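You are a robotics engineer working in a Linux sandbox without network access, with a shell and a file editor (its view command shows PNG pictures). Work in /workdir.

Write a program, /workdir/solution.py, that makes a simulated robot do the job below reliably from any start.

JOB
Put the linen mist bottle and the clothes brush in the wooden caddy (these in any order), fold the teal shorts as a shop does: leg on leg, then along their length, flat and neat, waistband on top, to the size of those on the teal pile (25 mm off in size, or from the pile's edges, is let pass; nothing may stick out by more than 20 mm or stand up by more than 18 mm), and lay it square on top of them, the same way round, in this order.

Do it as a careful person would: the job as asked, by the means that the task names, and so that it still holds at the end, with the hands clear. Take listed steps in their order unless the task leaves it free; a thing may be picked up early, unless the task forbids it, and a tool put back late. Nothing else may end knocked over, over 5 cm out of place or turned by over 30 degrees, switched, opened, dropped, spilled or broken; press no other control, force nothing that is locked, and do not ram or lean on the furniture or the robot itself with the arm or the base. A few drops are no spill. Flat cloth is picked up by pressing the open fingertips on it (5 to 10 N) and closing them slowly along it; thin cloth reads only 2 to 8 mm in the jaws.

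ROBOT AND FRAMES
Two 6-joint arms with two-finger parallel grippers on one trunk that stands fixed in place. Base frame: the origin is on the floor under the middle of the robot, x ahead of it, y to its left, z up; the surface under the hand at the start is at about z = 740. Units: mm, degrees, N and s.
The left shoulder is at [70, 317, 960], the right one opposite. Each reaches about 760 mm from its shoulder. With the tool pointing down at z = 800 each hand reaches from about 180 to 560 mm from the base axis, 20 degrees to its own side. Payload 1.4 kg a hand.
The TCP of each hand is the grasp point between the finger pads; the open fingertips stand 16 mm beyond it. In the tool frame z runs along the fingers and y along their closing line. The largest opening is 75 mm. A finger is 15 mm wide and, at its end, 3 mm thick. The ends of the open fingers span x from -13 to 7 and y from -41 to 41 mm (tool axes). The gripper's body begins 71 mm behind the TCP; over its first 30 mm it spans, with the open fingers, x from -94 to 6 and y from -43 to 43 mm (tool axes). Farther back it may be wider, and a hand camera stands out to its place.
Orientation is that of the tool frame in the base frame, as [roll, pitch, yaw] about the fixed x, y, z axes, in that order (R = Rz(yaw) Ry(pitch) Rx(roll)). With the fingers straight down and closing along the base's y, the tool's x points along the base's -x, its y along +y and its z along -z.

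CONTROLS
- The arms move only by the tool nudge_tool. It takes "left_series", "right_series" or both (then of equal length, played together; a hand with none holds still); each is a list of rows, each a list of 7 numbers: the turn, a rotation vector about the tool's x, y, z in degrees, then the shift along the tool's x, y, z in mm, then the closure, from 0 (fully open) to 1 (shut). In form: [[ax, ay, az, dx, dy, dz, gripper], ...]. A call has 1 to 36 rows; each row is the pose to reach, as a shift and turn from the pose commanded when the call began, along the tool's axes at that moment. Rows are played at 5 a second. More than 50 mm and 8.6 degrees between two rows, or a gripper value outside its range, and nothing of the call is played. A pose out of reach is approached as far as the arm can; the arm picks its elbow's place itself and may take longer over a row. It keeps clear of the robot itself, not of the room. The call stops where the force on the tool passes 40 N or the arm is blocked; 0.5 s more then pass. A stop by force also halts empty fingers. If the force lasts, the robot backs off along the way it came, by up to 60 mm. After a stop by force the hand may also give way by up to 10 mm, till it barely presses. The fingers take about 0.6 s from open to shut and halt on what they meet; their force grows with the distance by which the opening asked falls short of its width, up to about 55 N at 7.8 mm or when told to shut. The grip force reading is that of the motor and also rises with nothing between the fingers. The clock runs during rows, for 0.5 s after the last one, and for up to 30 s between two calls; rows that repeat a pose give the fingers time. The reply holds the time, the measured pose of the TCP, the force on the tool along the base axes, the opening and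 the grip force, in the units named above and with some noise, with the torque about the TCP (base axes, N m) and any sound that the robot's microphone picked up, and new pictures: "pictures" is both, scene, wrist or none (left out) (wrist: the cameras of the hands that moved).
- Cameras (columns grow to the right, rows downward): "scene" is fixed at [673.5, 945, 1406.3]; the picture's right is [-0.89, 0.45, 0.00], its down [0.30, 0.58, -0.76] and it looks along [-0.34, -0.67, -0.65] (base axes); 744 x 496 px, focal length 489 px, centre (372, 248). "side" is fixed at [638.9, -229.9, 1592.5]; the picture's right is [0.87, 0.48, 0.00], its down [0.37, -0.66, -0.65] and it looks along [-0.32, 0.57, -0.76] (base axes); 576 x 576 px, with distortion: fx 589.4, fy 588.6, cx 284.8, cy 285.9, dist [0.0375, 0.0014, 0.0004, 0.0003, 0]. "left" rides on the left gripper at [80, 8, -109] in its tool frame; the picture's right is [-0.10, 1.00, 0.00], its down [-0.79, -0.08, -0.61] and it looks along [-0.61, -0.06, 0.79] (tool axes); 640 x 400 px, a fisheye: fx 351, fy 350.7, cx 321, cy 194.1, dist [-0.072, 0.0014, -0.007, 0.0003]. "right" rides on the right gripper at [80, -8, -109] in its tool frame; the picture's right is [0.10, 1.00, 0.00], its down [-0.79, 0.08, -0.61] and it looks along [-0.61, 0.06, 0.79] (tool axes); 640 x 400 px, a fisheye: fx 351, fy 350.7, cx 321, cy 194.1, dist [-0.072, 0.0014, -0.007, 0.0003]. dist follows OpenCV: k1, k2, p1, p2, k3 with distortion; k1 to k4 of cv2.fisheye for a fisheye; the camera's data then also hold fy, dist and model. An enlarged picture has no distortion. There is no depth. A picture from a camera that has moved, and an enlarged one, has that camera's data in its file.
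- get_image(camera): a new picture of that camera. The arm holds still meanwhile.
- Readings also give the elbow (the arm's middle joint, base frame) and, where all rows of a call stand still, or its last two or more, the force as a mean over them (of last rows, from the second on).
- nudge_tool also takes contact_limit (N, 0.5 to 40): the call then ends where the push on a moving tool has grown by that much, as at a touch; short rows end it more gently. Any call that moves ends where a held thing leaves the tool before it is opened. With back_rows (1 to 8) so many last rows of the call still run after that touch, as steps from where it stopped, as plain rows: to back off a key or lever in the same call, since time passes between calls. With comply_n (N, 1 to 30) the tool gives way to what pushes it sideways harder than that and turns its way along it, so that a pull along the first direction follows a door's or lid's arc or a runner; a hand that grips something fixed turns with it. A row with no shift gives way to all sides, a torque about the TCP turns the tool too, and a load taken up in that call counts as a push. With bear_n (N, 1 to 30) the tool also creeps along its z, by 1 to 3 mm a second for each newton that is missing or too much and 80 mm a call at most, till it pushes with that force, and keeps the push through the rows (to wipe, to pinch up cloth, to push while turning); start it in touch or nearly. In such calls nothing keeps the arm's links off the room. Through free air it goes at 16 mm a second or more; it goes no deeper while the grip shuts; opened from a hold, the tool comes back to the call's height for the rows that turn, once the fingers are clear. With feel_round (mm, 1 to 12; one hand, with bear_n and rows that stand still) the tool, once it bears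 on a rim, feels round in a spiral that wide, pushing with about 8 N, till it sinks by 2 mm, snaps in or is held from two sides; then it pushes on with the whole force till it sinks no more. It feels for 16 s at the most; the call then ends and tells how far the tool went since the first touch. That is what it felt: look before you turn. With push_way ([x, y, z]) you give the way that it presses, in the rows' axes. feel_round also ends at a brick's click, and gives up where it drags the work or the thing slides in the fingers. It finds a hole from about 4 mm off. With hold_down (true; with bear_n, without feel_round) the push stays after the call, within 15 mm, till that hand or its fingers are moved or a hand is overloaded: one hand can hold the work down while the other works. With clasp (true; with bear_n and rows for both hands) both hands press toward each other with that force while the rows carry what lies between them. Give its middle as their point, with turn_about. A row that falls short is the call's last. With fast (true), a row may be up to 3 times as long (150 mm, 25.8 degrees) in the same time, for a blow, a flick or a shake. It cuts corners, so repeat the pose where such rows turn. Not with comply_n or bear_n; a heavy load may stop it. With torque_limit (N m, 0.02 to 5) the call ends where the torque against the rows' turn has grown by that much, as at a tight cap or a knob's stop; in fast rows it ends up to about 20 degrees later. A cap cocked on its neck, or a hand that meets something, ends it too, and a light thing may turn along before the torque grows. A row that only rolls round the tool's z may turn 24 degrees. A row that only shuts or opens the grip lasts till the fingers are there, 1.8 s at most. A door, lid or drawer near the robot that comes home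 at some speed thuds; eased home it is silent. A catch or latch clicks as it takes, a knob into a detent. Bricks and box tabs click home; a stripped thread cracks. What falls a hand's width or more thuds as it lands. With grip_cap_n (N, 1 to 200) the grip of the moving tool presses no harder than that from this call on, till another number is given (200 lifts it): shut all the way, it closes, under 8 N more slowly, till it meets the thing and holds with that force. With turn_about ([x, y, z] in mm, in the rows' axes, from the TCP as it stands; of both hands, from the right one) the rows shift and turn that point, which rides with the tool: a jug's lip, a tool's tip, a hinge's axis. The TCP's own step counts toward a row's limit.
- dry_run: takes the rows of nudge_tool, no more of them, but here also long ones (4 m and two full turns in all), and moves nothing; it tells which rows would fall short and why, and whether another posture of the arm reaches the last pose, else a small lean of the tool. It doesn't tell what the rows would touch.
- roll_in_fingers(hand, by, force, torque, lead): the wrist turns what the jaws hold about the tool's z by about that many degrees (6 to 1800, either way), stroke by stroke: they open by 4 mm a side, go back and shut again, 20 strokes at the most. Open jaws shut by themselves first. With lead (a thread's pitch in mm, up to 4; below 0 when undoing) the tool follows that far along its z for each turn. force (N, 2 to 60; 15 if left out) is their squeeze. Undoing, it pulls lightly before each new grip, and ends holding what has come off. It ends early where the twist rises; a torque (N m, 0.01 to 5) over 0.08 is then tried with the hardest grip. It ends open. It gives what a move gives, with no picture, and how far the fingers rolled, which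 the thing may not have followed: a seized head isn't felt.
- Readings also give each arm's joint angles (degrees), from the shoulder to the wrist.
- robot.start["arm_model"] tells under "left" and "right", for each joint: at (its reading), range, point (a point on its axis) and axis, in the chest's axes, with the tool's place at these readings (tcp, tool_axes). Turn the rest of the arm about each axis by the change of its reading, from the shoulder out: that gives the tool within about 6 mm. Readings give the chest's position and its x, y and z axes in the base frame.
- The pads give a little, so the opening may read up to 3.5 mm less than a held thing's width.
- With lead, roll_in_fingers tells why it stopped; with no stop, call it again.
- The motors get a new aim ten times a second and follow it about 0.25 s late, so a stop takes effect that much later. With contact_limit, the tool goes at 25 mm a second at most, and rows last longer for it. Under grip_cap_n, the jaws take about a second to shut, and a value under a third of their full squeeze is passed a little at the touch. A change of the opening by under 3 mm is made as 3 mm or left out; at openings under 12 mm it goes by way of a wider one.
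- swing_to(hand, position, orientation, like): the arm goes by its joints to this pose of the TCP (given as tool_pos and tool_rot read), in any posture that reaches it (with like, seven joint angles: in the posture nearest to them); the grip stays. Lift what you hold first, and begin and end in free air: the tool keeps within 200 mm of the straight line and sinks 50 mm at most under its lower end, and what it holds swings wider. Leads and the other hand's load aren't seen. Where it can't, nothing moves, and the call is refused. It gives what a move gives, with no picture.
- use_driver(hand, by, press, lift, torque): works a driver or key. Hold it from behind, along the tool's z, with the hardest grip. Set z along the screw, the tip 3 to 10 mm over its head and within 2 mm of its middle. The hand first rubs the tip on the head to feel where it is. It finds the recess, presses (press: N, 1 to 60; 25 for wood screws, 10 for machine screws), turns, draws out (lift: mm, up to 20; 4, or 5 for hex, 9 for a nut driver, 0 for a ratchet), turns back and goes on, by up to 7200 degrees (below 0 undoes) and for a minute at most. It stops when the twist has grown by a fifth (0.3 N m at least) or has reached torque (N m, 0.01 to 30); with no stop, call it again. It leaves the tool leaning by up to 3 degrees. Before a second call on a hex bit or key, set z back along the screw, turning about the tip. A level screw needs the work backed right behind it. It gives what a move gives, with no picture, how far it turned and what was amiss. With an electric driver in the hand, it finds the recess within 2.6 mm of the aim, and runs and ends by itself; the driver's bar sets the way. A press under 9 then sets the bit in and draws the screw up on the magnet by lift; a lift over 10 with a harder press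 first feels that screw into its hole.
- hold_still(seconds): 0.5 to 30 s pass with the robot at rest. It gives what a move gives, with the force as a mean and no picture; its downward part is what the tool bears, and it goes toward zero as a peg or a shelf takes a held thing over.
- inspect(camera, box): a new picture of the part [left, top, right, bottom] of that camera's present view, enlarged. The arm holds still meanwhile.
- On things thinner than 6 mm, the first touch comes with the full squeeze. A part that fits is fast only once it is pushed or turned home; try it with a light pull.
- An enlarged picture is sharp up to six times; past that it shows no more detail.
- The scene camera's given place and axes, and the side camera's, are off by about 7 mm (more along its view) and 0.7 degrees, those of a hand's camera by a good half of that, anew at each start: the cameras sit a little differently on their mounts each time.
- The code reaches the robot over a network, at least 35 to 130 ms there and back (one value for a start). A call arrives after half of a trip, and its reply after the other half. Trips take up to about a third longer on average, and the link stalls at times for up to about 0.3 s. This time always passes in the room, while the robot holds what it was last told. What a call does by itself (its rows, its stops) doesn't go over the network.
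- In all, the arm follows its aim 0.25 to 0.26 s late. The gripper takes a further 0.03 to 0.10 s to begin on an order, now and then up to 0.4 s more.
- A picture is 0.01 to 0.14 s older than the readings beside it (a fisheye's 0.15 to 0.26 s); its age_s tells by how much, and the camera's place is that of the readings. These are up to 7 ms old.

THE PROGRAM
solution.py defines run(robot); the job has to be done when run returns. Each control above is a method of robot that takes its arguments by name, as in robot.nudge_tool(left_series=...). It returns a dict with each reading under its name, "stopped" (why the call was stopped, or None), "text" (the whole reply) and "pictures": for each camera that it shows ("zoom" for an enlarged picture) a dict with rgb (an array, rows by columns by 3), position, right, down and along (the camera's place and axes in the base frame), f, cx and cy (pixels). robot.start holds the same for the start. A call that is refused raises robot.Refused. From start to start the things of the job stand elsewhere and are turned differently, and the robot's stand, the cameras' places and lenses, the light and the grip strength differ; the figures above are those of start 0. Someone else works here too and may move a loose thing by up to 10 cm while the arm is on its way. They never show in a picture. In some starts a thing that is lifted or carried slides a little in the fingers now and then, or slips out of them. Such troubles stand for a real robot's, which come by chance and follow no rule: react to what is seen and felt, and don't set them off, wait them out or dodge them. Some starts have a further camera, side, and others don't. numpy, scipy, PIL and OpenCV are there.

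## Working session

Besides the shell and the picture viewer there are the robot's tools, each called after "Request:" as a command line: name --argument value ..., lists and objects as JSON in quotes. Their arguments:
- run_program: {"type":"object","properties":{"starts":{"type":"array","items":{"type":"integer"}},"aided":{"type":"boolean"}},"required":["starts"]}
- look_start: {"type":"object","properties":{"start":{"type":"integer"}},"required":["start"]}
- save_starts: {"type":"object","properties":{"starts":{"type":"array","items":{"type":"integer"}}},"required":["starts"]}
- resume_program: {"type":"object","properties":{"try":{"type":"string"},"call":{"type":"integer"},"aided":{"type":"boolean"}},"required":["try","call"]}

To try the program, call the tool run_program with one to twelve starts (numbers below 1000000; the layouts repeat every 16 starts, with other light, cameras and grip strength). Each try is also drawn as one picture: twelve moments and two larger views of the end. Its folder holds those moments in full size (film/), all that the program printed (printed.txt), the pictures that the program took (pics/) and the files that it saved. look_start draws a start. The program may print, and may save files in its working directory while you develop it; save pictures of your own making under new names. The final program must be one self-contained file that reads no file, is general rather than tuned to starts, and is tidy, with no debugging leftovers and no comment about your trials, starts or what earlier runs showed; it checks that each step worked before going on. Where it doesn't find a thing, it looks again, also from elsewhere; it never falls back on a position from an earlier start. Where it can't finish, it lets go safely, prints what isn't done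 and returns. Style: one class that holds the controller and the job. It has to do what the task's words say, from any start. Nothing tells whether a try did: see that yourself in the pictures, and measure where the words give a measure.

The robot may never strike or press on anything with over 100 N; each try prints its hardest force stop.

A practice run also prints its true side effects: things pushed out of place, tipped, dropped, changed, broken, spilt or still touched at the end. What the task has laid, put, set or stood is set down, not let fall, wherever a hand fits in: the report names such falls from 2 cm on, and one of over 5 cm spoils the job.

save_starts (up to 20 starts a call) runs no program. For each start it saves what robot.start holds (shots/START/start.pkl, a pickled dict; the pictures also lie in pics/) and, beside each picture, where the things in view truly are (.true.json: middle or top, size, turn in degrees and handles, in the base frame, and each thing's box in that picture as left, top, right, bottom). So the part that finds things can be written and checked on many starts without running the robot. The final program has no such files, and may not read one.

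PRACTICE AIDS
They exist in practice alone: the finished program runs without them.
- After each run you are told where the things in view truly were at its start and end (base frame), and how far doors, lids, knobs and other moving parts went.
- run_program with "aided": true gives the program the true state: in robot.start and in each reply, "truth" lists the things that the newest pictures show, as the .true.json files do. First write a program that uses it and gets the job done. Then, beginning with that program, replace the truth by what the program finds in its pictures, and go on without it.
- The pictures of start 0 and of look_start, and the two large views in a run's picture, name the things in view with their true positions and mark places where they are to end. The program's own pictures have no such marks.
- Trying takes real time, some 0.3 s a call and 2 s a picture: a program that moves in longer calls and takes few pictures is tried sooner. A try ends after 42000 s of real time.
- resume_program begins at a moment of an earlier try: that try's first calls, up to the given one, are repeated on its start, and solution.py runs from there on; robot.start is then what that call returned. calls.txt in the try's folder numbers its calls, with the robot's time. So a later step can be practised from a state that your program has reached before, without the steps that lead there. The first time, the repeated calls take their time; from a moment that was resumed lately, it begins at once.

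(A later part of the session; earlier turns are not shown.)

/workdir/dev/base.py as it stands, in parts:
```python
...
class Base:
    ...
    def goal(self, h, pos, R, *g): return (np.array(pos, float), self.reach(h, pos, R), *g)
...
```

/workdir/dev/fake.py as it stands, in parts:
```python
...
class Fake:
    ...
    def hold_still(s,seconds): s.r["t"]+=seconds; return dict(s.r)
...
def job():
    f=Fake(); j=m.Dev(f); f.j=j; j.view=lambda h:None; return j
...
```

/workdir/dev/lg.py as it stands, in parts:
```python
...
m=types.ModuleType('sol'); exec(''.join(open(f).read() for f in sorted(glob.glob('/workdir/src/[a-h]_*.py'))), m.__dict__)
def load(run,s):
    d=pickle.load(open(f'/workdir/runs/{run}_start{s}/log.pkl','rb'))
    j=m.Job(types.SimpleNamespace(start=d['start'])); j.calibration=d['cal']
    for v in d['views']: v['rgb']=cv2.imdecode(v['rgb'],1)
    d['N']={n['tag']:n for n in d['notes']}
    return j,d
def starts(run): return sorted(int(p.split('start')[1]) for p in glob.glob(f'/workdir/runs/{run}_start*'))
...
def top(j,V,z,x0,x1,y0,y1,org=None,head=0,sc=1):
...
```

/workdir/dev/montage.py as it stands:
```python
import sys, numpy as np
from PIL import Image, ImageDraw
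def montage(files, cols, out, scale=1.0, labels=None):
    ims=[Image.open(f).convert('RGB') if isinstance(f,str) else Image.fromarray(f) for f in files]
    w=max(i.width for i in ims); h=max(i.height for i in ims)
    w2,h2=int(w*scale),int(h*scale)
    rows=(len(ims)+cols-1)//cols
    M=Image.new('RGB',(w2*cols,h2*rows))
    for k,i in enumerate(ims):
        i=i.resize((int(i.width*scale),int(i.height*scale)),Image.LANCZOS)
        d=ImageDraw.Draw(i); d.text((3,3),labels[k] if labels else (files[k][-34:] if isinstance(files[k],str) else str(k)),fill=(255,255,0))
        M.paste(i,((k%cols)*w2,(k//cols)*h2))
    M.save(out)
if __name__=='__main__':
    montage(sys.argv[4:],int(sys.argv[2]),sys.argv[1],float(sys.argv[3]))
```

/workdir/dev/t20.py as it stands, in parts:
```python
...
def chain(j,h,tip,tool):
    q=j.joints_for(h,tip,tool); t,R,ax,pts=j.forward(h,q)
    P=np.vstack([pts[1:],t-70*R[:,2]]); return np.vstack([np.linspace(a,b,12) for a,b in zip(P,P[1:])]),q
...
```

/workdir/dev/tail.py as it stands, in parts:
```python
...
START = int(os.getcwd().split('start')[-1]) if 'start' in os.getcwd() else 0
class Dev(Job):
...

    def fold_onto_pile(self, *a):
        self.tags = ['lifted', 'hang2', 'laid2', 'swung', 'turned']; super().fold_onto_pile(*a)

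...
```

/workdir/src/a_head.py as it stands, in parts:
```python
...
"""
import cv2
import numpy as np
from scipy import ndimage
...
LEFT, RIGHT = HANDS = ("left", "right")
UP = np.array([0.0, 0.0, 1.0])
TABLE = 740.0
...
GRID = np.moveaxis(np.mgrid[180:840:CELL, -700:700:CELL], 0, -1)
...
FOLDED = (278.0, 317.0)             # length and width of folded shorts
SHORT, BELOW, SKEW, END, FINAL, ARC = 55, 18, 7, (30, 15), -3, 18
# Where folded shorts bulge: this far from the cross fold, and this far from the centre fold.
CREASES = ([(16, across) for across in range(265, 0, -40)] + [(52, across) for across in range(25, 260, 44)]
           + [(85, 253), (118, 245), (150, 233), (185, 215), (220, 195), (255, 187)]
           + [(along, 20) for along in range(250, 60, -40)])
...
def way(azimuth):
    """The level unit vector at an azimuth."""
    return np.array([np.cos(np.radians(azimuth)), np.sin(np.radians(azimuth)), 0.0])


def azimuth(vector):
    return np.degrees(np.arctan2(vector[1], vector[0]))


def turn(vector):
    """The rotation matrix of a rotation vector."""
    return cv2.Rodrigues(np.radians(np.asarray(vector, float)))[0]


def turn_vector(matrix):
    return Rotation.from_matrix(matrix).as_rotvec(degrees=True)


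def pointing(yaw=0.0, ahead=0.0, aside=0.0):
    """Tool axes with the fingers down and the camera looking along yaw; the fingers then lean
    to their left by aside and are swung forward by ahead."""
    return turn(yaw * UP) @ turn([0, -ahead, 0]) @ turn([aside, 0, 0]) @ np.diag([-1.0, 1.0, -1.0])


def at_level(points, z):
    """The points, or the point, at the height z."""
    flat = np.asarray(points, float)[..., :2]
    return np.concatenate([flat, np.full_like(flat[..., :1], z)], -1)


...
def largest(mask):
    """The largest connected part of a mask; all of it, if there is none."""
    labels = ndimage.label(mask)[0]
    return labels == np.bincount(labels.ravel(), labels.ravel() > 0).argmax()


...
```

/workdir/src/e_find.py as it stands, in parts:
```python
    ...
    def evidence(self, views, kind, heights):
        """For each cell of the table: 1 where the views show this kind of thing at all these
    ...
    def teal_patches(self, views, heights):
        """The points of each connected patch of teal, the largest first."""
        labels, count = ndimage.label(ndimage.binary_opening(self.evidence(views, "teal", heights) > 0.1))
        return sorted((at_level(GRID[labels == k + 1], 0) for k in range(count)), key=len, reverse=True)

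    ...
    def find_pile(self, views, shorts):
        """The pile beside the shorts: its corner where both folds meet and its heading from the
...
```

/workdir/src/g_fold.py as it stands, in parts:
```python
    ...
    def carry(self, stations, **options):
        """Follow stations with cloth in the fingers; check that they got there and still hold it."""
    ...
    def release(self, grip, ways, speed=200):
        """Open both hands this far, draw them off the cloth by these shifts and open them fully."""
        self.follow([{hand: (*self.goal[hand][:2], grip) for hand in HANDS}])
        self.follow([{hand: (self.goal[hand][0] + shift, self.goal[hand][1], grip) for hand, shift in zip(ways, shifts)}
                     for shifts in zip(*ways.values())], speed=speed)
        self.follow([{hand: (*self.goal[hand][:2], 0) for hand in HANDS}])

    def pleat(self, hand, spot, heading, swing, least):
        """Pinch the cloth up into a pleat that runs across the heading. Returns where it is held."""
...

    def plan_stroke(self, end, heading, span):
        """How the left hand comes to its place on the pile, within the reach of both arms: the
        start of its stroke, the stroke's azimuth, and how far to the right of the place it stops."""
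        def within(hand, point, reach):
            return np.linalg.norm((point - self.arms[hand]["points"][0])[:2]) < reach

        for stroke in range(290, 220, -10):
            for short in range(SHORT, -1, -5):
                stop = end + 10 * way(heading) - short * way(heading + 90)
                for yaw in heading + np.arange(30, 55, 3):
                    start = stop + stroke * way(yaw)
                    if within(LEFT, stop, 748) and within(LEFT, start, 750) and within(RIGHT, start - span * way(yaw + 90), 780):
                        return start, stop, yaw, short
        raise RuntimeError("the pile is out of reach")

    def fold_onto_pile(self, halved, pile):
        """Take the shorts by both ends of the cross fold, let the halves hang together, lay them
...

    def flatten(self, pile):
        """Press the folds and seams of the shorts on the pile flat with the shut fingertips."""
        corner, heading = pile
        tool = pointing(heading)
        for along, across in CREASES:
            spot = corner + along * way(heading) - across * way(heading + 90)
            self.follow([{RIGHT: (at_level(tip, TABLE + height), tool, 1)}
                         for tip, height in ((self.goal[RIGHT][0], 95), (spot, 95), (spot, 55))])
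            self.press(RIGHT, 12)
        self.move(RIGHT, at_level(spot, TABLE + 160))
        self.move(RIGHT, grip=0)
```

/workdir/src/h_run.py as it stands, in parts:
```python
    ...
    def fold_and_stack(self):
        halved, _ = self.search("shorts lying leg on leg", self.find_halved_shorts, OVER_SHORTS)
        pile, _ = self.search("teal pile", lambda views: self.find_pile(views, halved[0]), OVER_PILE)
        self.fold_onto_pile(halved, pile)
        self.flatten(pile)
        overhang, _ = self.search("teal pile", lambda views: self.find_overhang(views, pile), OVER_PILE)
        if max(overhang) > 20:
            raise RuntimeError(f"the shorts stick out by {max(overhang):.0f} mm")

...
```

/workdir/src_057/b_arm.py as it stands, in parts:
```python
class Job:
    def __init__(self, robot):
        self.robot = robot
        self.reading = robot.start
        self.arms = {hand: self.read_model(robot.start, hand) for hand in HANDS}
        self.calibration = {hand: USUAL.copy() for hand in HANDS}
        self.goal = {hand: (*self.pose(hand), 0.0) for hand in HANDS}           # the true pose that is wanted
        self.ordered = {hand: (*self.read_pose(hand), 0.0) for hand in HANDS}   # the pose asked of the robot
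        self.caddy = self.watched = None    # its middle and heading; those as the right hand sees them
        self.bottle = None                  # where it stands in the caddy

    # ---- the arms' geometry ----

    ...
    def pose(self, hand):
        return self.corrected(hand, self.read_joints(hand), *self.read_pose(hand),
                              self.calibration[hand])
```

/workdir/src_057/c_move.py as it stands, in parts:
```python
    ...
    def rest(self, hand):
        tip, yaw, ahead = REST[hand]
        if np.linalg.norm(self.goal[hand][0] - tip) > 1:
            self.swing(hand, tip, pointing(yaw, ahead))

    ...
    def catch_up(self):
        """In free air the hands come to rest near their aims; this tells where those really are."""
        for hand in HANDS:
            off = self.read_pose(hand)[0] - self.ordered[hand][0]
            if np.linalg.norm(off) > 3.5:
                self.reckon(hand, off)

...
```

```bash
cd /workdir/dev; cat > t26.py <<'EOF'
from lg import *
run=sys.argv[1]
for s in starts(run):
    d=pickle.load(open(f'/workdir/runs/{run}_start{s}/log.pkl','rb')); N={n['tag']:n for n in d['notes']}; o=[str(s)]
    for tag in sys.argv[2].split(','):
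        if tag not in N: continue
        n=N[tag]; t=n['truth']['teal shorts'][0]; c=np.array(t['own_corners']+[t['neck']],float)
        L,R=n['pose']['left'][0],n['pose']['right'][0]; h=m.azimuth(L-R)-90
        v=(c-L)@m.way(h+90); u=(c-L)@m.way(h)
        o.append(f"| {tag} hem {v[0]:.0f} {v[1]:.0f} u{u[0]:.0f} wst {v[2]:.0f} {v[3]:.0f} neck {v[4]:.0f} rel {-(v[:2].min())+22+(v[4]-22)*.7:.0f}")
    print(*o)
EOF
python3 t26.py 058 laid2,swung,turned; python3 t26.py 057 hang2,laid2,turned; grep -h "^end" ../runs/058_start*/log.txt | cut -c1-24 | tr '\n' ';'
```

```text
48 | laid2 hem -267 -257 u170 wst -184 -161 neck -2 rel 272 | swung hem -269 -261 u181 wst -177 -146 neck 7 rel 281 | turned hem -271 -263 u181 wst -179 -149 neck 5 rel 281
49 | laid2 hem -262 -247 u175 wst -169 -168 neck 11 rel 277 | swung hem -266 -270 u176 wst -166 -171 neck 18 rel 289 | turned hem -269 -272 u176 wst -169 -176 neck 13 rel 288
50 | laid2 hem -275 -280 u181 wst -172 -163 neck 15 rel 297 | swung hem -280 -283 u180 wst -166 -162 neck 28 rel 309 | turned hem -281 -284 u180 wst -169 -165 neck 25 rel 308
51 | laid2 hem -257 -247 u126 wst -204 -191 neck -21 rel 249 | swung hem -261 -265 u177 wst -180 -171 neck 4 rel 275 | turned hem -269 -272 u172 wst -187 -181 neck -5 rel 275
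54 | laid2 hem -268 -270 u182 wst -200 -178 neck -10 rel 269 | swung hem -271 -270 u188 wst -193 -171 neck -3 rel 275 | turned hem -273 -271 u188 wst -194 -173 neck -5 rel 276
56 | laid2 hem -275 -277 u176 wst -174 -159 neck 15 rel 295 | swung hem -274 -281 u179 wst -168 -150 neck 24 rel 305 | turned hem -276 -283 u180 wst -171 -154 neck 20 rel 303
57 | laid2 hem -271 -264 u195 wst -180 -164 neck 14 rel 288 | swung hem -273 -268 u196 wst -177 -163 neck 18 rel 292 | turned hem -275 -270 u196 wst -180 -167 neck 15 rel 292
58 | laid2 hem -273 -231 u144 wst -169 -162 neck 18 rel 292 | swung hem -272 -270 u158 wst -162 -155 neck 29 rel 299 | turned hem -273 -271 u157 wst -165 -158 neck 27 rel 299
59 | laid2 hem -263 -265 u181 wst -164 -161 neck 21 rel 287 | swung hem -265 -269 u181 wst -162 -161 neck 29 rel 296 | turned hem -268 -271 u181 wst -164 -164 neck 27 rel 296
61 | laid2 hem -241 -247 u128 wst -186 -181 neck -1 rel 253 | swung hem -265 -281 u178 wst -180 -179 neck 12 rel 296 | turned hem -266 -281 u181 wst -182 -181 neck 10 rel 294
62 | laid2 hem -253 -233 u144 wst -151 -151 neck 38 rel 286 | swung hem -235 -227 u184 wst -139 -134 neck 52 rel 278 | turned hem -245 -236 u176 wst -152 -147 neck 40 rel 280
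63 | laid2 hem -268 -262 u169 wst -170 -166 neck 13 rel 284 | swung hem -270 -268 u175 wst -162 -160 neck 29 rel 297 | turned hem -271 -269 u174 wst -163 -161 neck 27 rel 297
0 | hang2 hem -263 -256 u-20 wst -159 -140 neck 2 rel 271 | laid2 hem -260 -230 u183 wst -165 -146 neck 27 rel 285 | turned hem -267 -243 u179 wst -157 -139 neck 35 rel 298
1 | hang2 hem -275 -272 u-27 wst -172 -164 neck 6 rel 286 | laid2 hem -254 -246 u127 wst -169 -161 neck 17 rel 273 | turned hem -271 -275 u169 wst -166 -161 neck 26 rel 300
2 | hang2 hem -272 -279 u-4 wst -167 -157 neck 10 rel 292 | laid2 hem -267 -259 u139 wst -174 -166 neck 12 rel 281 | turned hem -280 -286 u164 wst -176 -171 neck 14 rel 303
3 | hang2 hem -274 -270 u-35 wst -204 -184 neck -28 rel 261 | laid2 hem -254 -246 u128 wst -190 -176 neck -1 rel 260 | turned hem -264 -262 u170 wst -176 -164 neck 16 rel 282
4 | hang2 hem -277 -272 u-12 wst -171 -156 neck 8 rel 289 | laid2 hem -281 -276 u179 wst -164 -155 neck 24 rel 304 | turned hem -280 -279 u178 wst -160 -153 neck 35 rel 311
5 | hang2 hem -290 -286 u-26 wst -191 -182 neck -5 rel 293 | laid2 hem -249 -241 u110 wst -177 -171 neck 11 rel 263 | turned hem -279 -280 u170 wst -167 -164 neck 25 rel 304
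7 | hang2 hem -281 -273 u-26 wst -164 -169 neck -5 rel 284 | laid2 hem -268 -268 u142 wst -159 -160 neck 20 rel 289 | turned hem -272 -270 u170 wst -149 -156 neck 31 rel 300
9 | hang2 hem -280 -278 u-20 wst -193 -176 neck -9 rel 280 | laid2 hem -274 -253 u182 wst -175 -164 neck 9 rel 287 | turned hem -271 -264 u181 wst -173 -164 neck 17 rel 290
10 | hang2 hem -270 -272 u-14 wst -153 -141 neck 33 rel 302 | laid2 hem -257 -263 u142 wst -148 -124 neck 43 rel 299 | turned hem -252 -247 u170 wst -148 -126 neck 45 rel 290
12 | hang2 hem -265 -264 u-29 wst -163 -155 neck 15 rel 282 | laid2 hem -253 -245 u178 wst -163 -146 neck 29 rel 280 | turned hem -263 -239 u180 wst -165 -156 neck 27 rel 288
14 | hang2 hem -272 -259 u1 wst -193 -185 neck -10 rel 272 | laid2 hem -260 -248 u138 wst -175 -175 neck 14 rel 276 | turned hem -248 -244 u182 wst -166 -162 neck 26 rel 273
end 302 t 395 w 4308 l[2;end 353 t 465 w 4560 l[ ;end 303 t 404 w 4331 l[ ;end 322 t 420 w 4074 l[ ;end 303 t 405 w 4409 l[ ;end 302 t 394 w 4153 l[ ;end 302 t 383 w 4075 l[ ;end 302 t 385 w 4081 l[ ;end 302 t 401 w 4489 l[2;end 302 t 389 w 4404 l[ ;end 307 t 398 w 4432 l[ ;end 303 t 388 w 4281 l[ ;
```

```bash
cd /workdir/dev; cat > t27.py <<'EOF'
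from lg import *
j,d=load('058',54); N=d['N']; V=d['views']
a=top(j,V[N['shorts']['views']-5:N['shorts']['views']],744,190,740,-250,450)
b=top(j,V[N['leg']['views']-5:N['leg']['views']],747,190,740,-250,450)
montage([a,b],2,'m2.png',1,['open','halved'])
p=j.teal_patches(V[N['shorts']['views']-5:N['shorts']['views']],(744,))[0]
for x in (222,230,260,300,350,390,420,460,520,600,660):
    y=np.sort(p[abs(p[:,0]-x)<1.5,1])-100; g=np.flatnonzero(np.diff(y)>3)
    print(x,y[0],y[-1],y[g],y[g+1])
print(N['leg']['truth']['teal shorts'])
EOF
python3 t27.py
```

```text
222 -316.0 318.0 [-36.] [36.]
230 -314.0 318.0 [-34.] [36.]
260 -312.0 316.0 [-32.] [32.]
300 -310.0 310.0 [-28.] [28.]
350 -304.0 304.0 [-20.] [22.]
390 -298.0 298.0 [-14.] [14.]
420 -284.0 284.0 [] []
460 -278.0 278.0 [] []
520 -260.0 262.0 [] []
600 -226.0 226.0 [] []
660 -194.0 196.0 [] []
[{'name': 'teal shorts', 'centre': [490.0, 201.0, 745.0], 'corners': [[732.0, 328.0, 748.0], [260.0, 319.0, 743.0], [246.0, 33.0, 745.0], [728.0, 131.0, 761.0]], 'top_z': 766.0, 'own_corners': [[244.0, 40.0, 741.0], [246.0, 33.0, 745.0], [728.0, 131.0, 761.0], [724.0, 146.0, 744.0]], 'lies_open': 0.51, 'neck': [732.0, 328.0, 748.0]}]
```

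View /workdir/dev/m2.png

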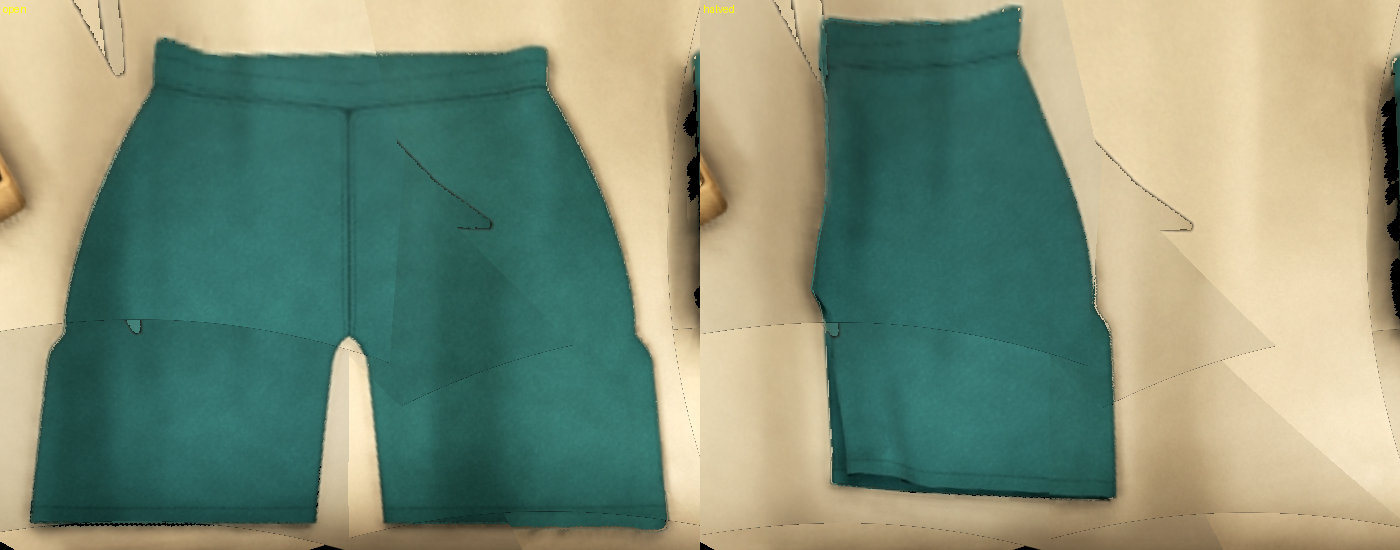

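```bash
cd /workdir/dev
cat t20.py; python3 - <<'EOF'
from lg import *
way=m.way
for name,end,h in (('14',[505,-228,0],-17),('0',[474,-251,0],-9),('3',[455,-299,0],8)):
  end=np.array(end,float)
  for short in (55,35):
    for pull in (10,0):
      stop=end+pull*way(h)-short*way(h+90); o=[]
      for more in (42,48,54,60,66):
        for rl in (750,770):
          ok=[s for s in range(150,300,5) if np.linalg.norm((stop+s*way(h+more))[:2]-[60,300])<rl and np.linalg.norm((stop+s*way(h+more)-228*way(h+more+90))[:2]-[60,-300])<780]
          o.append(f"{more}/{rl}:{max(ok,default=0)}")
      print(name,short,pull,round(np.linalg.norm(stop[:2]-[60,300])),*o)
EOF
cat > t28.py <<'EOF'
from lg import *
run=sys.argv[1]
def edges(j,views,pile,hs):
    ev=j.evidence(views,'teal',hs); p=m.at_level(m.GRID[m.largest(ev>0.1)],0)-pile[0]
    u,v=p@m.way(pile[1]),p@m.way(pile[1]+90)
    b=(u>238)&(u<258); c=(u>150)&(u<180)
    return np.percentile(v[b],[.5,99.5]).round(), np.percentile(v[c],.5).round(), np.percentile(u[(v<-30)&(v>-170)],[.5,99.5]).round()
for s in starts(run):
    j,d=load(run,s); V=d['views']; n=[n for n in d['notes'] if n['tag']=='pile'][0]; A=V[n['views']-3:n['views']]
    pile=j.find_pile(A,np.array([700,300,0])); 
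    ev=j.evidence(A,'teal',(766,772)); ev[m.GRID[...,1]>-120]=-1; f=j.evidence; j.evidence=lambda *a:ev
    a=edges(j,A,pile,0); j.evidence=f; b=edges(j,V[-3:],pile,(774,782))
    t=d['N']['end']['truth']['teal shorts'][0]; c=np.array(t['own_corners']+[t['neck']],float)-pile[0]
    print(s,'pile',*a,'end',*b,'true',(c@m.way(pile[1]+90)).round())
EOF
python3 t28.py 058
```

```text
from lg import *
def chain(j,h,tip,tool):
    q=j.joints_for(h,tip,tool); t,R,ax,pts=j.forward(h,q)
    P=np.vstack([pts[1:],t-70*R[:,2]]); return np.vstack([np.linspace(a,b,12) for a,b in zip(P,P[1:])]),q
def clear(j,st):
    a,qa=chain(j,'left',*st['left'][:2]); b,qb=chain(j,'right',*st['right'][:2])
    return np.linalg.norm(a[:,None]-b,axis=-1).min()
span=422
def held(tip, yaw, roll=30, slack=0, slant=0, droop=-4):
    level = np.sqrt((span - slack) ** 2 - droop ** 2)
    return {'right': (tip, m.pointing(yaw, 0, slant), 1), 'left': (tip + level * m.way(yaw) - droop * m.UP, m.turn(-roll * m.way(yaw)) @ m.pointing(yaw, 42), 1)}
start, end = np.array([250, -170, 0]), np.array([290, 235, 0])
if __name__=='__main__':
  for s in (3,9,0):
    j,d=load('055',s); S=np.linspace(0,1,20)[8:]
    print(s,'055',[round(clear(j,held(m.at_level(start+x*(end-start),740+np.interp(x,[0,.42,1],[282,228,16])),21-13*x,droop=np.interp(x,[0,.42,1],[59,55,-4])))) for x in S])
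    print(s,'old',[round(clear(j,held(m.at_level(start+x*(end-start),740+np.interp(x,[0,.18,.5,1],[315,268,190,16])),21-13*x,droop=np.interp(x,[0,.18,.5,1],[59,61,40,-4])))) for x in S])
    print(s,'new',[round(clear(j,held(m.at_level(start+x*(end-start),740+np.interp(x,[0,.42,1],[282,228,16])),19-9*x,slant=np.interp(x,[.2,1],[0,30]),droop=np.interp(x,[0,.42,1],[75,72,-4])))) for x in S])
14 55 10 730 42/750:0 42/770:0 48/750:0 48/770:180 54/750:170 54/770:245 60/750:250 60/770:250 66/750:250 66/770:250
14 55 0 722 42/750:0 42/770:160 48/750:0 48/770:205 54/750:210 54/770:265 60/750:265 60/770:265 66/750:265 66/770:265
14 35 10 718 42/750:0 42/770:155 48/750:0 48/770:200 54/750:200 54/770:245 60/750:245 60/770:245 66/750:240 66/770:240
14 35 0 710 42/750:0 42/770:175 48/750:170 48/770:225 54/750:230 54/770:260 60/750:255 60/770:255 66/750:255 66/770:255
0 55 10 735 42/750:0 42/770:210 48/750:215 48/770:280 54/750:285 54/770:285 60/750:290 60/770:290 66/750:295 66/770:295
0 55 0 729 42/750:165 42/770:235 48/750:255 48/770:295 54/750:295 54/770:295 60/750:295 60/770:295 66/750:295 66/770:295
0 35 10 721 42/750:175 42/770:240 48/750:255 48/770:280 54/750:280 54/770:280 60/750:280 60/770:280 66/750:290 66/770:290
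0 35 0 714 42/750:205 42/770:265 48/750:285 48/770:290 54/750:290 54/770:290 60/750:295 60/770:295 66/750:295 66/770:295
3 55 10 772 42/750:295 42/770:295 48/750:295 48/770:295 54/750:295 54/770:295 60/750:295 60/770:295 66/750:295 66/770:295
3 55 0 768 42/750:295 42/770:295 48/750:295 48/770:295 54/750:295 54/770:295 60/750:295 60/770:295 66/750:295 66/770:295
3 35 10 753 42/750:295 42/770:295 48/750:295 48/770:295 54/750:295 54/770:295 60/750:295 60/770:295 66/750:295 66/770:295
3 35 0 749 42/750:295 42/770:295 48/750:295 48/770:295 54/750:295 54/770:295 60/750:295 60/770:295 66/750:295 66/770:295
48 pile [-207.   -1.] -307.0 [  0. 259.] end [-211.   -2.] -304.0 [ -2. 277.] true [-301. -293. -218. -184.  -27.]
49 pile [-187.    1.] -298.0 [ -0. 265.] end [-206.    3.] -295.0 [ -3. 272.] true [-301. -303. -209. -210.  -22.]
50 pile [-206.    1.] -295.0 [  3. 270.] end [-206.    2.] -305.0 [  1. 274.] true [-314. -314. -204. -202.  -11.]
51 pile [-197.    2.] -300.0 [ -2. 254.] end [-220.    3.] -294.0 [ -2. 263.] true [-297. -301. -223. -214.  -37.]
54 pile [-203.    1.] -304.0 [  0. 259.] end [-209.    1.] -300.0 [ -0. 277.] true [-295. -293. -218. -195.  -21.]
56 pile [-205.    2.] -303.0 [  1. 262.] end [-209.    2.] -309.0 [  0. 282.] true [-313. -318. -213. -195.  -20.]
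57 pile [-196.    1.] -305.0 [ -1. 267.] end [-210.    2.] -303.0 [  0. 268.] true [-308. -302. -213. -202.  -19.]
58 pile [-204.    1.] -295.0 [  0. 266.] end [-206.    1.] -300.0 [ -1. 277.] true [-307. -304. -207. -197.  -13.]
59 pile [-202.    2.] -295.0 [ -2. 264.] end [-204.    4.] -295.0 [ -3. 262.] true [-302. -304. -203. -202.  -10.]
61 pile [-201.    1.] -302.0 [ -0. 258.] end [-212.    1.] -300.0 [ -0. 267.] true [-297. -311. -218. -217.  -25.]
62 pile [-207.   -3.] -309.0 [ -1. 254.] end [-202.   -2.] -307.0 [-10. 251.] true [-282. -271. -192. -190.   -0.]
63 pile [-193.    1.] -297.0 [ -0. 260.] end [-202.   -1.] -298.0 [ -5. 265.] true [-303. -300. -202. -199.   -9.]
```

```bash
cd /workdir; python3 - <<'EOF'
p='/workdir/src/g_fold.py'; s=open(p).read()
a=s.index("    def plan_stroke("); b=s.index("    def flatten(")
s=s[:a]+'''    def by_cross_fold(self, tip, yaw, height, rolls=(30, 30), swing=5):
        """Both hands on the cross fold of shorts that head along yaw, with the left one at tip."""
        tip = at_level(tip, TABLE + height)
        tools = [turn(-roll * way(yaw + 90)) @ pointing(yaw - 90, lean) for roll, lean in zip(rolls, (42, swing))]
        return {LEFT: (tip, tools[0], 1), RIGHT: (tip - self.span * way(yaw + 90), tools[1], 1)}

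    def take_cross_fold(self, halved):
        """Take the shorts by both ends of the cross fold and lift them till the halves hang together."""
        corner, heading, cloth = halved
        ahead, left = way(heading), way(heading + 90)
        below = FOLDED[0] - BELOW
        width = np.percentile(cloth[np.abs(cloth[:, 0] - below) < 6, 1], 99)
        tip = self.pleat(LEFT, corner - below * ahead - 22 * left, heading, 40, 4)
        other = self.pleat(RIGHT, corner - (below + SKEW) * ahead - (width - 25) * left, heading, -25, 6.8)
        self.span = np.linalg.norm((tip - other)[:2]) + 18
        self.carry([self.by_cross_fold(tip, heading, 80, (0, 0), -20)], speed=150)
        self.catch_up()
        self.carry([self.by_cross_fold(tip + 70 * ahead - 60 * left, heading, 240, (15, 15), 0)])

    def plan_stroke(self, end, heading):
        """How the left hand comes to its place on the pile, within the reach of both arms: the
        start and stop of its stroke, its yaw, and how far to the right of the place it stops."""
        def within(hand, point, reach):
            return np.linalg.norm((point - self.arms[hand]["points"][0])[:2]) < reach

        for stroke in range(290, 220, -10):
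            for short in range(SHORT, -1, -5):
                stop = end + 10 * way(heading) - short * way(heading + 90)
                for yaw in heading + np.arange(30, 55, 3):
                    start = stop + stroke * way(yaw) + CRAB[0] * way(yaw + 90)
                    if (within(LEFT, stop, 748) and within(LEFT, start, 750)
                            and within(RIGHT, start - self.span * way(yaw + 90), 780)):
                        return start, stop, yaw, short
        raise RuntimeError("the pile is out of reach")

    def lay_on_pile(self, pile):
        """Lay the hanging shorts down aslant over the pile's corner, waistband on top, and turn them square."""
        corner, heading = pile
        ahead, left = way(heading), way(heading + 90)
        end = corner + END[0] * ahead - END[1] * left
        start, stop, yaw, short = self.plan_stroke(end, heading)
        roll = np.interp(stop[0], [290, 350], [5, 25])      # near the trunk the left hand stays upright
        self.carry([self.by_cross_fold(start, yaw, 265)])
        self.reading = self.robot.hold_still(seconds=1)
        aside = CRAB[0] * way(yaw + 90)
        self.carry([self.by_cross_fold(stop + (1 - share) * (start - aside - stop) + np.interp(share, CRAB[1:3], [1, 0]) * aside, yaw,
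                                       np.interp(share, [0, 0.45, 1], [265, 205, 50]), (np.interp(share, [0.5, 1], [30, roll]), 30))
                    for share in np.linspace(0, 1, CRAB[3])[1:]], speed=230)

        # The cloth trails in the turn. A shift to the left at its end, or else a turn too far, squares it.
        last = heading + FINAL - np.interp(short, [0, 55], [5, 1])
        self.carry([self.by_cross_fold(stop + np.interp(now - last, [0, ARC], [short, 0]) * left, now, 48, (roll, 30),
                                       np.interp(now - last, [0, 25], [-20, 5]))
                    for now in np.linspace(yaw, last, int((yaw - last) / 3.2) + 2)[1:]])
        self.carry([self.by_cross_fold(end, heading + FINAL, 48, (roll, 30), -20)], speed=100)
        self.release(0.7, {LEFT: (35 * UP - 15 * ahead + 30 * left, 110 * UP - 15 * ahead + 100 * left),
                           RIGHT: (40 * UP - 28 * ahead, 110 * UP - 40 * ahead)}, speed=120)
        self.rest(LEFT)

'''+s[b:]
open(p,'w').write(s)
p='/workdir/src/h_run.py'; s=open(p).read()
s=s.replace("        self.fold_onto_pile(halved, pile)\n","        self.take_cross_fold(halved)\n        self.lay_on_pile(pile)\n")
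open(p,'w').write(s)
p='/workdir/src/a_head.py'; s=open(p).read()
s=s.replace("SHORT, BELOW,","CRAB = (0, 0.2, 0.55, 15)\nSHORT, BELOW,")
s=s.replace('''where it stands in the caddy
''','''where it stands in the caddy
        self.span = None                    # how far apart the hands hold the cross fold
''')
open(p,'w').write(s)
p='/workdir/dev/tail.py'; s=open(p).read()
s=s.replace("def plan_stroke(self, end, heading, span):\n        r = super().plan_stroke(end, heading, span)","def plan_stroke(self, end, heading):\n        r = super().plan_stroke(end, heading); span = self.span")
s=s.replace("""    def fold_onto_pile(self, *a):
        self.tags = ['lifted', 'hang2', 'laid2', 'swung', 'turned']; super().fold_onto_pile(*a)""","""    def lay_on_pile(self, *a):
        self.tags = ['hang2', 'laid2', 'swung', 'turned']; super().lay_on_pile(*a)""")
open(p,'w').write(s)
EOF
cat > dev/x10.py <<'EOF'

Dev.fill_caddy = Dev.survey
CRABS = [(0, .2, .55, 15), (40, .2, .55, 15), (75, .1, .55, 15), (50, .25, .55, 28), (75, .3, .7, 15)]
class Again(Exception): pass
def lay(self, pile):
    global CRAB
    order = np.roll(np.arange(len(CRABS)), -(START // 16 + START) % len(CRABS))
    for k in order:
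        CRAB = CRABS[k]; print('VARIANT', k); self.tags = ['hang2', None, None, 'turned']
        if k != order[-1]:
            def stop(*a, **kw): raise Again
            self.release = stop
        try: Job.lay_on_pile(self, pile)
        except Again:
            del self.release; self.notes[-1]['variant'] = k
            c, h = pile
            self.carry([self.by_cross_fold(c + 70 * way(h) + 10 * way(h + 90), h + 8, 150, (15, 30), -10), self.by_cross_fold(c + 130 * way(h) + 70 * way(h + 90), h + 20, 300)])
        else: [n for n in self.notes if n['tag'] == 'turned'][-1]['variant'] = k
Dev.lay_on_pile = lay
Dev.flatten = lambda self, pile: None
EOF
dev/mk2.sh dev/tail.py dev/x10.py; cd dev; cat > t25.py <<'EOF'
from fake import *
from t20 import chain
A=np.array
j=job(); j.gap=lambda h:max(8,j.reading[h+'_finger_gap']); j.robot.get_image=lambda **k:None
def note(tag,*h):
    j.notes.append(dict(tag=tag)); a,b=(chain(j,h,*j.goal[h][:2])[0] for h in m.HANDS)
    if tag=='hang2': print('   ',tag,*[m.turn_vector(j.goal[h][1].T @ j.pose(h)[1]).round().astype(int) for h in m.HANDS],round(np.linalg.norm(a[:,None]-b,axis=-1).min()))
j.note=note
cloth=A([[a,b] for a in range(0,480,2) for b in range(0,262,2)])
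for s in (0,14,2):
    j.take_cross_fold((A([720,328,0.]),-1,cloth)); j.lay_on_pile(pile(s)[:2])
EOF
python3 t25.py | grep -v pinched | paste - - - | cut -c1-150
```

```text
1172 solution.py
VARIANT 0	plan [ 474. -251.    0.] -10 54 280 55 span 229	    hang2 [ -7 -24   1] [-40 -41   6] 237
VARIANT 1	plan [ 474. -251.    0.] -10 45 293 55 span 229	    hang2 [-11 -22   2] [-37 -30   6] 254
VARIANT 2	plan [ 474. -251.    0.] -10 39 300 55 span 229	    hang2 [-13 -19   2] [-33 -21   6] 259
VARIANT 3	plan [ 474. -251.    0.] -10 45 294 55 span 229	    hang2 [-10 -19   2] [-36 -28   6] 254
VARIANT 4	plan [ 474. -251.    0.] -10 39 300 55 span 229	    hang2 [-13 -19   2] [-33 -21   6] 259
VARIANT 0		Traceback (most recent call last):
  File "/workdir/dev/t25.py", line 11, in <module>
    j.take_cross_fold((A([720,328,0.]),-1,cloth)); j.lay_on_pile(pile(s)[:2])
                                                   ~~~~~~~~~~~~~^^^^^^^^^^^^^
  File "<string>", line 1165, in lay
  File "<string>", line 925, in lay_on_pile
  File "<string>", line 1096, in plan_stroke
  File "<string>", line 918, in plan_stroke
RuntimeError: the pile is out of reach
```

```bash
cd /workdir; python3 - <<'EOF'
p='/workdir/src/g_fold.py'; s=open(p).read()
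a=s.index("        for stroke in range(290, 220, -10):"); b=s.index('        raise RuntimeError("the pile is out of reach")')
s=s[:a]+'''        # Best are a long stroke, a long way to the left and a small turn.
        plans = itertools.product(range(200, 291, 10), range(0, SHORT + 1, 5), range(30, 64, 3))
        for stroke, short, slant in sorted(plans, key=lambda plan: plan[2] - plan[0] - plan[1]):
            yaw, stop = heading + slant, end + 10 * way(heading) - short * way(heading + 90)
            start = stop + stroke * way(yaw) + CRAB[0] * way(yaw + 90)
            if within(LEFT, stop, 748) and within(LEFT, start, 750) and within(RIGHT, start - self.span * way(yaw + 90), 780):
                return start, stop, yaw, short
'''+s[b:]
open(p,'w').write(s)
p='/workdir/src/a_head.py'; s=open(p).read()
s=s.replace("import cv2\n","import itertools\n\nimport cv2\n")
open(p,'w').write(s)
EOF
dev/mk2.sh dev/tail.py dev/x10.py; cd dev; python3 t25.py | grep -v pinched | paste - - - | cut -c1-150 | tail -10
```

```text
1173 solution.py
VARIANT 0	plan [ 505. -228.    0.] -18 60 250 55 span 229	    hang2 [ -9 -25   1] [-47 -41   1] 252
VARIANT 1	plan [ 505. -228.    0.] -18 54 283 55 span 229	    hang2 [-11 -21   2] [-41 -34   7] 249
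VARIANT 2	plan [ 505. -228.    0.] -18 51 300 55 span 229	    hang2 [-11 -16   2] [-39 -27   7] 253
VARIANT 3	plan [ 505. -228.    0.] -18 54 294 55 span 229	    hang2 [-11 -19   2] [-49 -34   3] 258
VARIANT 4	plan [ 505. -228.    0.] -18 51 300 55 span 229	    hang2 [-11 -16   2] [-39 -27   7] 253
VARIANT 0	plan [ 282. -281.    0.] 6 30 290 55 span 229	    hang2 [-2 -8  0] [-12 -11   2] 240
VARIANT 1	plan [ 282. -281.    0.] 6 30 293 55 span 229	    hang2 [ 0 -1  0] [-8 -6  1] 234
VARIANT 2	plan [ 282. -281.    0.] 6 30 300 55 span 229	    hang2 [0 0 0] [-4 -3  1] 243
VARIANT 3	plan [ 282. -281.    0.] 6 30 294 55 span 229	    hang2 [0 0 0] [-7 -5  1] 236
VARIANT 4	plan [ 282. -281.    0.] 6 30 300 55 span 229	    hang2 [0 0 0] [-4 -3  1] 243
```

Request:
run_program --starts '[64,65,67,70,73,74,77,78]' --aided true

```text
start 64: the program ran to its end; ended at 243 s after 169 calls; force stops 0; side effects: none; picture: runs/059_start64/film.png
truly, at the start (base frame, mm): linen mist bottle middle [353.0, 447.0, 799.0], turned -89.0 degrees; wooden caddy top [592.0, 499.0, 746.0], turned -76.0 degrees; clothes brush middle [378.0, 565.0, 754.0], turned -31.0 degrees; teal shorts middle [458.0, 100.0, 743.0], its own corners (two of the hem, then the upper outer ends) [[220.0, 417.0, 746.0], [220.0, -217.0, 746.0], [700.0, -98.0, 747.0], [699.0, 295.0, 751.0]], the middle of its top edge [700.0, 100.0, 742.0], 100% lying open; wooden caddy middle [592.0, 499.0, 757.0], turned -76.0 degrees
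truly, at the end (base frame, mm): linen mist bottle middle [353.0, 447.0, 799.0], turned -89.0 degrees; wooden caddy top [592.0, 499.0, 746.0], turned -76.0 degrees; clothes brush middle [378.0, 565.0, 754.0], turned -31.0 degrees; teal shorts middle [550.0, -392.0, 781.0], its own corners (two of the hem, then the upper outer ends) [[589.0, -566.0, 767.0], [586.0, -554.0, 773.0], [677.0, -485.0, 791.0], [689.0, -466.0, 777.0]], the middle of its top edge [716.0, -295.0, 788.0], 29% lying open; folded teal shorts middle [555.0, -411.0, 764.0], turned -100.0 degrees; folded teal shorts middle [550.0, -414.0, 748.0], turned -102.0 degrees; wooden caddy middle [592.0, 499.0, 757.0], turned -76.0 degrees

start 65: the program ran to its end; ended at 235 s after 169 calls; force stops 0; side effects: none; picture: runs/059_start65/film.png
truly, at the start (base frame, mm): linen mist bottle middle [310.0, 467.0, 799.0], turned -114.0 degrees; wooden caddy top [531.0, 526.0, 746.0], turned -54.0 degrees; clothes brush middle [329.0, 539.0, 754.0], turned -16.0 degrees; teal shorts middle [458.0, 100.0, 743.0], its own corners (two of the hem, then the upper outer ends) [[220.0, 417.0, 746.0], [220.0, -217.0, 746.0], [700.0, -98.0, 747.0], [699.0, 295.0, 751.0]], the middle of its top edge [700.0, 100.0, 742.0], 100% lying open; wooden caddy middle [531.0, 526.0, 757.0], turned -54.0 degrees
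truly, at the end (base frame, mm): linen mist bottle middle [310.0, 467.0, 799.0], turned -114.0 degrees; wooden caddy top [531.0, 526.0, 746.0], turned -54.0 degrees; clothes brush middle [329.0, 539.0, 754.0], turned -16.0 degrees; teal shorts middle [442.0, -401.0, 782.0], its own corners (two of the hem, then the upper outer ends) [[546.0, -536.0, 774.0], [518.0, -554.0, 773.0], [596.0, -449.0, 792.0], [600.0, -436.0, 777.0]], the middle of its top edge [574.0, -255.0, 785.0], 30% lying open; folded teal shorts middle [463.0, -418.0, 764.0], turned -80.0 degrees; folded teal shorts middle [460.0, -425.0, 748.0], turned -83.0 degrees; wooden caddy middle [531.0, 526.0, 757.0], turned -54.0 degrees

start 67: the program ran to its end; ended at 236 s after 169 calls; force stops 0; side effects: none; picture: runs/059_start67/film.png
truly, at the start (base frame, mm): linen mist bottle middle [280.0, 467.0, 799.0], turned -96.0 degrees; wooden caddy top [535.0, 512.0, 746.0], turned -124.0 degrees; clothes brush middle [284.0, 559.0, 754.0], turned 7.0 degrees; teal shorts middle [458.0, 100.0, 743.0], its own corners (two of the hem, then the upper outer ends) [[220.0, 417.0, 746.0], [220.0, -217.0, 746.0], [700.0, -98.0, 747.0], [699.0, 295.0, 751.0]], the middle of its top edge [700.0, 100.0, 742.0], 100% lying open; wooden caddy middle [535.0, 512.0, 757.0], turned -124.0 degrees
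truly, at the end (base frame, mm): linen mist bottle middle [280.0, 467.0, 799.0], turned -96.0 degrees; wooden caddy top [535.0, 512.0, 746.0], turned -124.0 degrees; clothes brush middle [284.0, 559.0, 754.0], turned 7.0 degrees; teal shorts middle [567.0, -410.0, 782.0], its own corners (two of the hem, then the upper outer ends) [[663.0, -564.0, 770.0], [645.0, -554.0, 773.0], [715.0, -459.0, 798.0], [717.0, -444.0, 778.0]], the middle of its top edge [696.0, -267.0, 780.0], 29% lying open; wooden caddy middle [535.0, 512.0, 757.0], turned -124.0 degrees; folded teal shorts middle [581.0, -428.0, 764.0], turned -83.0 degrees; folded teal shorts middle [577.0, -437.0, 748.0], turned -86.0 degrees

start 70: the program ran to its end; ended at 226 s after 169 calls; force stops 0; side effects: none; picture: runs/059_start70/film.png
truly, at the start (base frame, mm): linen mist bottle middle [367.0, 472.0, 799.0], turned -84.0 degrees; wooden caddy top [576.0, 516.0, 746.0], turned -61.0 degrees; clothes brush middle [351.0, 554.0, 754.0], turned -26.0 degrees; teal shorts middle [458.0, 100.0, 743.0], its own corners (two of the hem, then the upper outer ends) [[220.0, 417.0, 746.0], [220.0, -217.0, 746.0], [700.0, -98.0, 747.0], [699.0, 295.0, 751.0]], the middle of its top edge [700.0, 100.0, 742.0], 100% lying open; wooden caddy middle [576.0, 516.0, 757.0], turned -61.0 degrees
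truly, at the end (base frame, mm): linen mist bottle middle [367.0, 472.0, 799.0], turned -84.0 degrees; wooden caddy top [576.0, 516.0, 746.0], turned -61.0 degrees; clothes brush middle [351.0, 554.0, 754.0], turned -26.0 degrees; teal shorts middle [528.0, -388.0, 781.0], its own corners (two of the hem, then the upper outer ends) [[611.0, -540.0, 769.0], [595.0, -543.0, 773.0], [664.0, -460.0, 799.0], [678.0, -444.0, 777.0]], the middle of its top edge [678.0, -276.0, 796.0], 29% lying open; folded teal shorts middle [536.0, -401.0, 764.0], turned -89.0 degrees; folded teal shorts middle [529.0, -415.0, 748.0], turned -92.0 degrees; wooden caddy middle [576.0, 516.0, 757.0], turned -61.0 degrees

start 73: the program ran to its end; ended at 232 s after 169 calls; force stops 0; side effects: none; picture: runs/059_start73/film.png
truly, at the start (base frame, mm): linen mist bottle middle [380.0, 464.0, 799.0], turned -88.0 degrees; wooden caddy top [541.0, 495.0, 746.0], turned -97.0 degrees; clothes brush middle [281.0, 529.0, 754.0], turned -15.0 degrees; teal shorts middle [458.0, 100.0, 743.0], its own corners (two of the hem, then the upper outer ends) [[220.0, 417.0, 746.0], [220.0, -217.0, 746.0], [700.0, -98.0, 747.0], [699.0, 295.0, 751.0]], the middle of its top edge [700.0, 100.0, 742.0], 100% lying open; wooden caddy middle [541.0, 495.0, 757.0], turned -97.0 degrees
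truly, at the end (base frame, mm): linen mist bottle middle [380.0, 464.0, 799.0], turned -88.0 degrees; wooden caddy top [541.0, 495.0, 746.0], turned -97.0 degrees; clothes brush middle [281.0, 529.0, 754.0], turned -15.0 degrees; teal shorts middle [446.0, -391.0, 783.0], its own corners (two of the hem, then the upper outer ends) [[555.0, -529.0, 774.0], [536.0, -532.0, 774.0], [601.0, -430.0, 797.0], [597.0, -416.0, 774.0]], the middle of its top edge [573.0, -243.0, 783.0], 29% lying open; folded teal shorts middle [457.0, -409.0, 764.0], turned -78.0 degrees; folded teal shorts middle [455.0, -415.0, 748.0], turned -81.0 degrees; wooden caddy middle [541.0, 495.0, 757.0], turned -97.0 degrees

start 74: the program ran to its end; ended at 231 s after 169 calls; force stops 0; side effects: none; picture: runs/059_start74/film.png
truly, at the start (base frame, mm): linen mist bottle middle [427.0, 440.0, 799.0], turned -110.0 degrees; wooden caddy top [591.0, 494.0, 746.0], turned -106.0 degrees; clothes brush middle [302.0, 542.0, 754.0], turned -45.0 degrees; teal shorts middle [458.0, 100.0, 743.0], its own corners (two of the hem, then the upper outer ends) [[220.0, 417.0, 746.0], [220.0, -217.0, 746.0], [700.0, -98.0, 747.0], [699.0, 295.0, 751.0]], the middle of its top edge [700.0, 100.0, 742.0], 100% lying open
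truly, at the end (base frame, mm): linen mist bottle middle [427.0, 440.0, 799.0], turned -110.0 degrees; wooden caddy top [591.0, 494.0, 746.0], turned -106.0 degrees; clothes brush middle [302.0, 542.0, 754.0], turned -45.0 degrees; teal shorts middle [397.0, -404.0, 781.0], its own corners (two of the hem, then the upper outer ends) [[443.0, -573.0, 772.0], [412.0, -567.0, 774.0], [552.0, -454.0, 800.0], [550.0, -477.0, 771.0]], the middle of its top edge [562.0, -290.0, 769.0], 30% lying open; folded teal shorts middle [401.0, -417.0, 764.0], turned -94.0 degrees; folded teal shorts middle [392.0, -425.0, 748.0], turned -97.0 degrees; wooden caddy middle [591.0, 494.0, 757.0], turned -106.0 degrees

start 77: the program ran to its end; ended at 248 s after 169 calls; force stops 0; side effects: none; picture: runs/059_start77/film.png
truly, at the start (base frame, mm): linen mist bottle middle [261.0, 470.0, 799.0], turned -123.0 degrees; wooden caddy top [535.0, 484.0, 746.0], turned -84.0 degrees; clothes brush middle [367.0, 457.0, 754.0], turned -45.0 degrees; teal shorts middle [458.0, 100.0, 743.0], its own corners (two of the hem, then the upper outer ends) [[220.0, 417.0, 746.0], [220.0, -217.0, 746.0], [700.0, -98.0, 747.0], [699.0, 295.0, 751.0]], the middle of its top edge [700.0, 100.0, 742.0], 100% lying open; wooden caddy middle [535.0, 484.0, 757.0], turned -84.0 degrees
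truly, at the end (base frame, mm): linen mist bottle middle [261.0, 470.0, 799.0], turned -123.0 degrees; wooden caddy top [535.0, 484.0, 746.0], turned -84.0 degrees; clothes brush middle [367.0, 457.0, 754.0], turned -45.0 degrees; teal shorts middle [513.0, -390.0, 782.0], its own corners (two of the hem, then the upper outer ends) [[597.0, -545.0, 773.0], [582.0, -535.0, 773.0], [657.0, -454.0, 791.0], [661.0, -439.0, 778.0]], the middle of its top edge [652.0, -260.0, 784.0], 28% lying open; folded teal shorts middle [528.0, -407.0, 764.0], turned -86.0 degrees; folded teal shorts middle [523.0, -418.0, 748.0], turned -88.0 degrees; wooden caddy middle [535.0, 484.0, 757.0], turned -84.0 degrees

start 78: the program ran to its end; ended at 237 s after 169 calls; force stops 0; side effects: none; picture: runs/059_start78/film.png
truly, at the start (base frame, mm): linen mist bottle middle [365.0, 466.0, 799.0], turned -116.0 degrees; wooden caddy top [563.0, 515.0, 746.0], turned -88.0 degrees; clothes brush middle [352.0, 582.0, 754.0], turned 23.0 degrees; teal shorts middle [458.0, 100.0, 743.0], its own corners (two of the hem, then the upper outer ends) [[220.0, 417.0, 746.0], [220.0, -217.0, 746.0], [700.0, -98.0, 747.0], [699.0, 295.0, 751.0]], the middle of its top edge [700.0, 100.0, 742.0], 100% lying open
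truly, at the end (base frame, mm): linen mist bottle middle [365.0, 466.0, 799.0], turned -116.0 degrees; wooden caddy top [563.0, 515.0, 746.0], turned -88.0 degrees; clothes brush middle [352.0, 582.0, 754.0], turned 23.0 degrees; teal shorts middle [558.0, -373.0, 782.0], its own corners (two of the hem, then the upper outer ends) [[589.0, -537.0, 773.0], [576.0, -525.0, 773.0], [675.0, -480.0, 801.0], [684.0, -475.0, 776.0]], the middle of its top edge [738.0, -305.0, 786.0], 29% lying open; folded teal shorts middle [564.0, -398.0, 764.0], turned -108.0 degrees; folded teal shorts middle [564.0, -397.0, 748.0], turned -110.0 degrees; wooden caddy middle [563.0, 515.0, 757.0], turned -88.0 degrees
```

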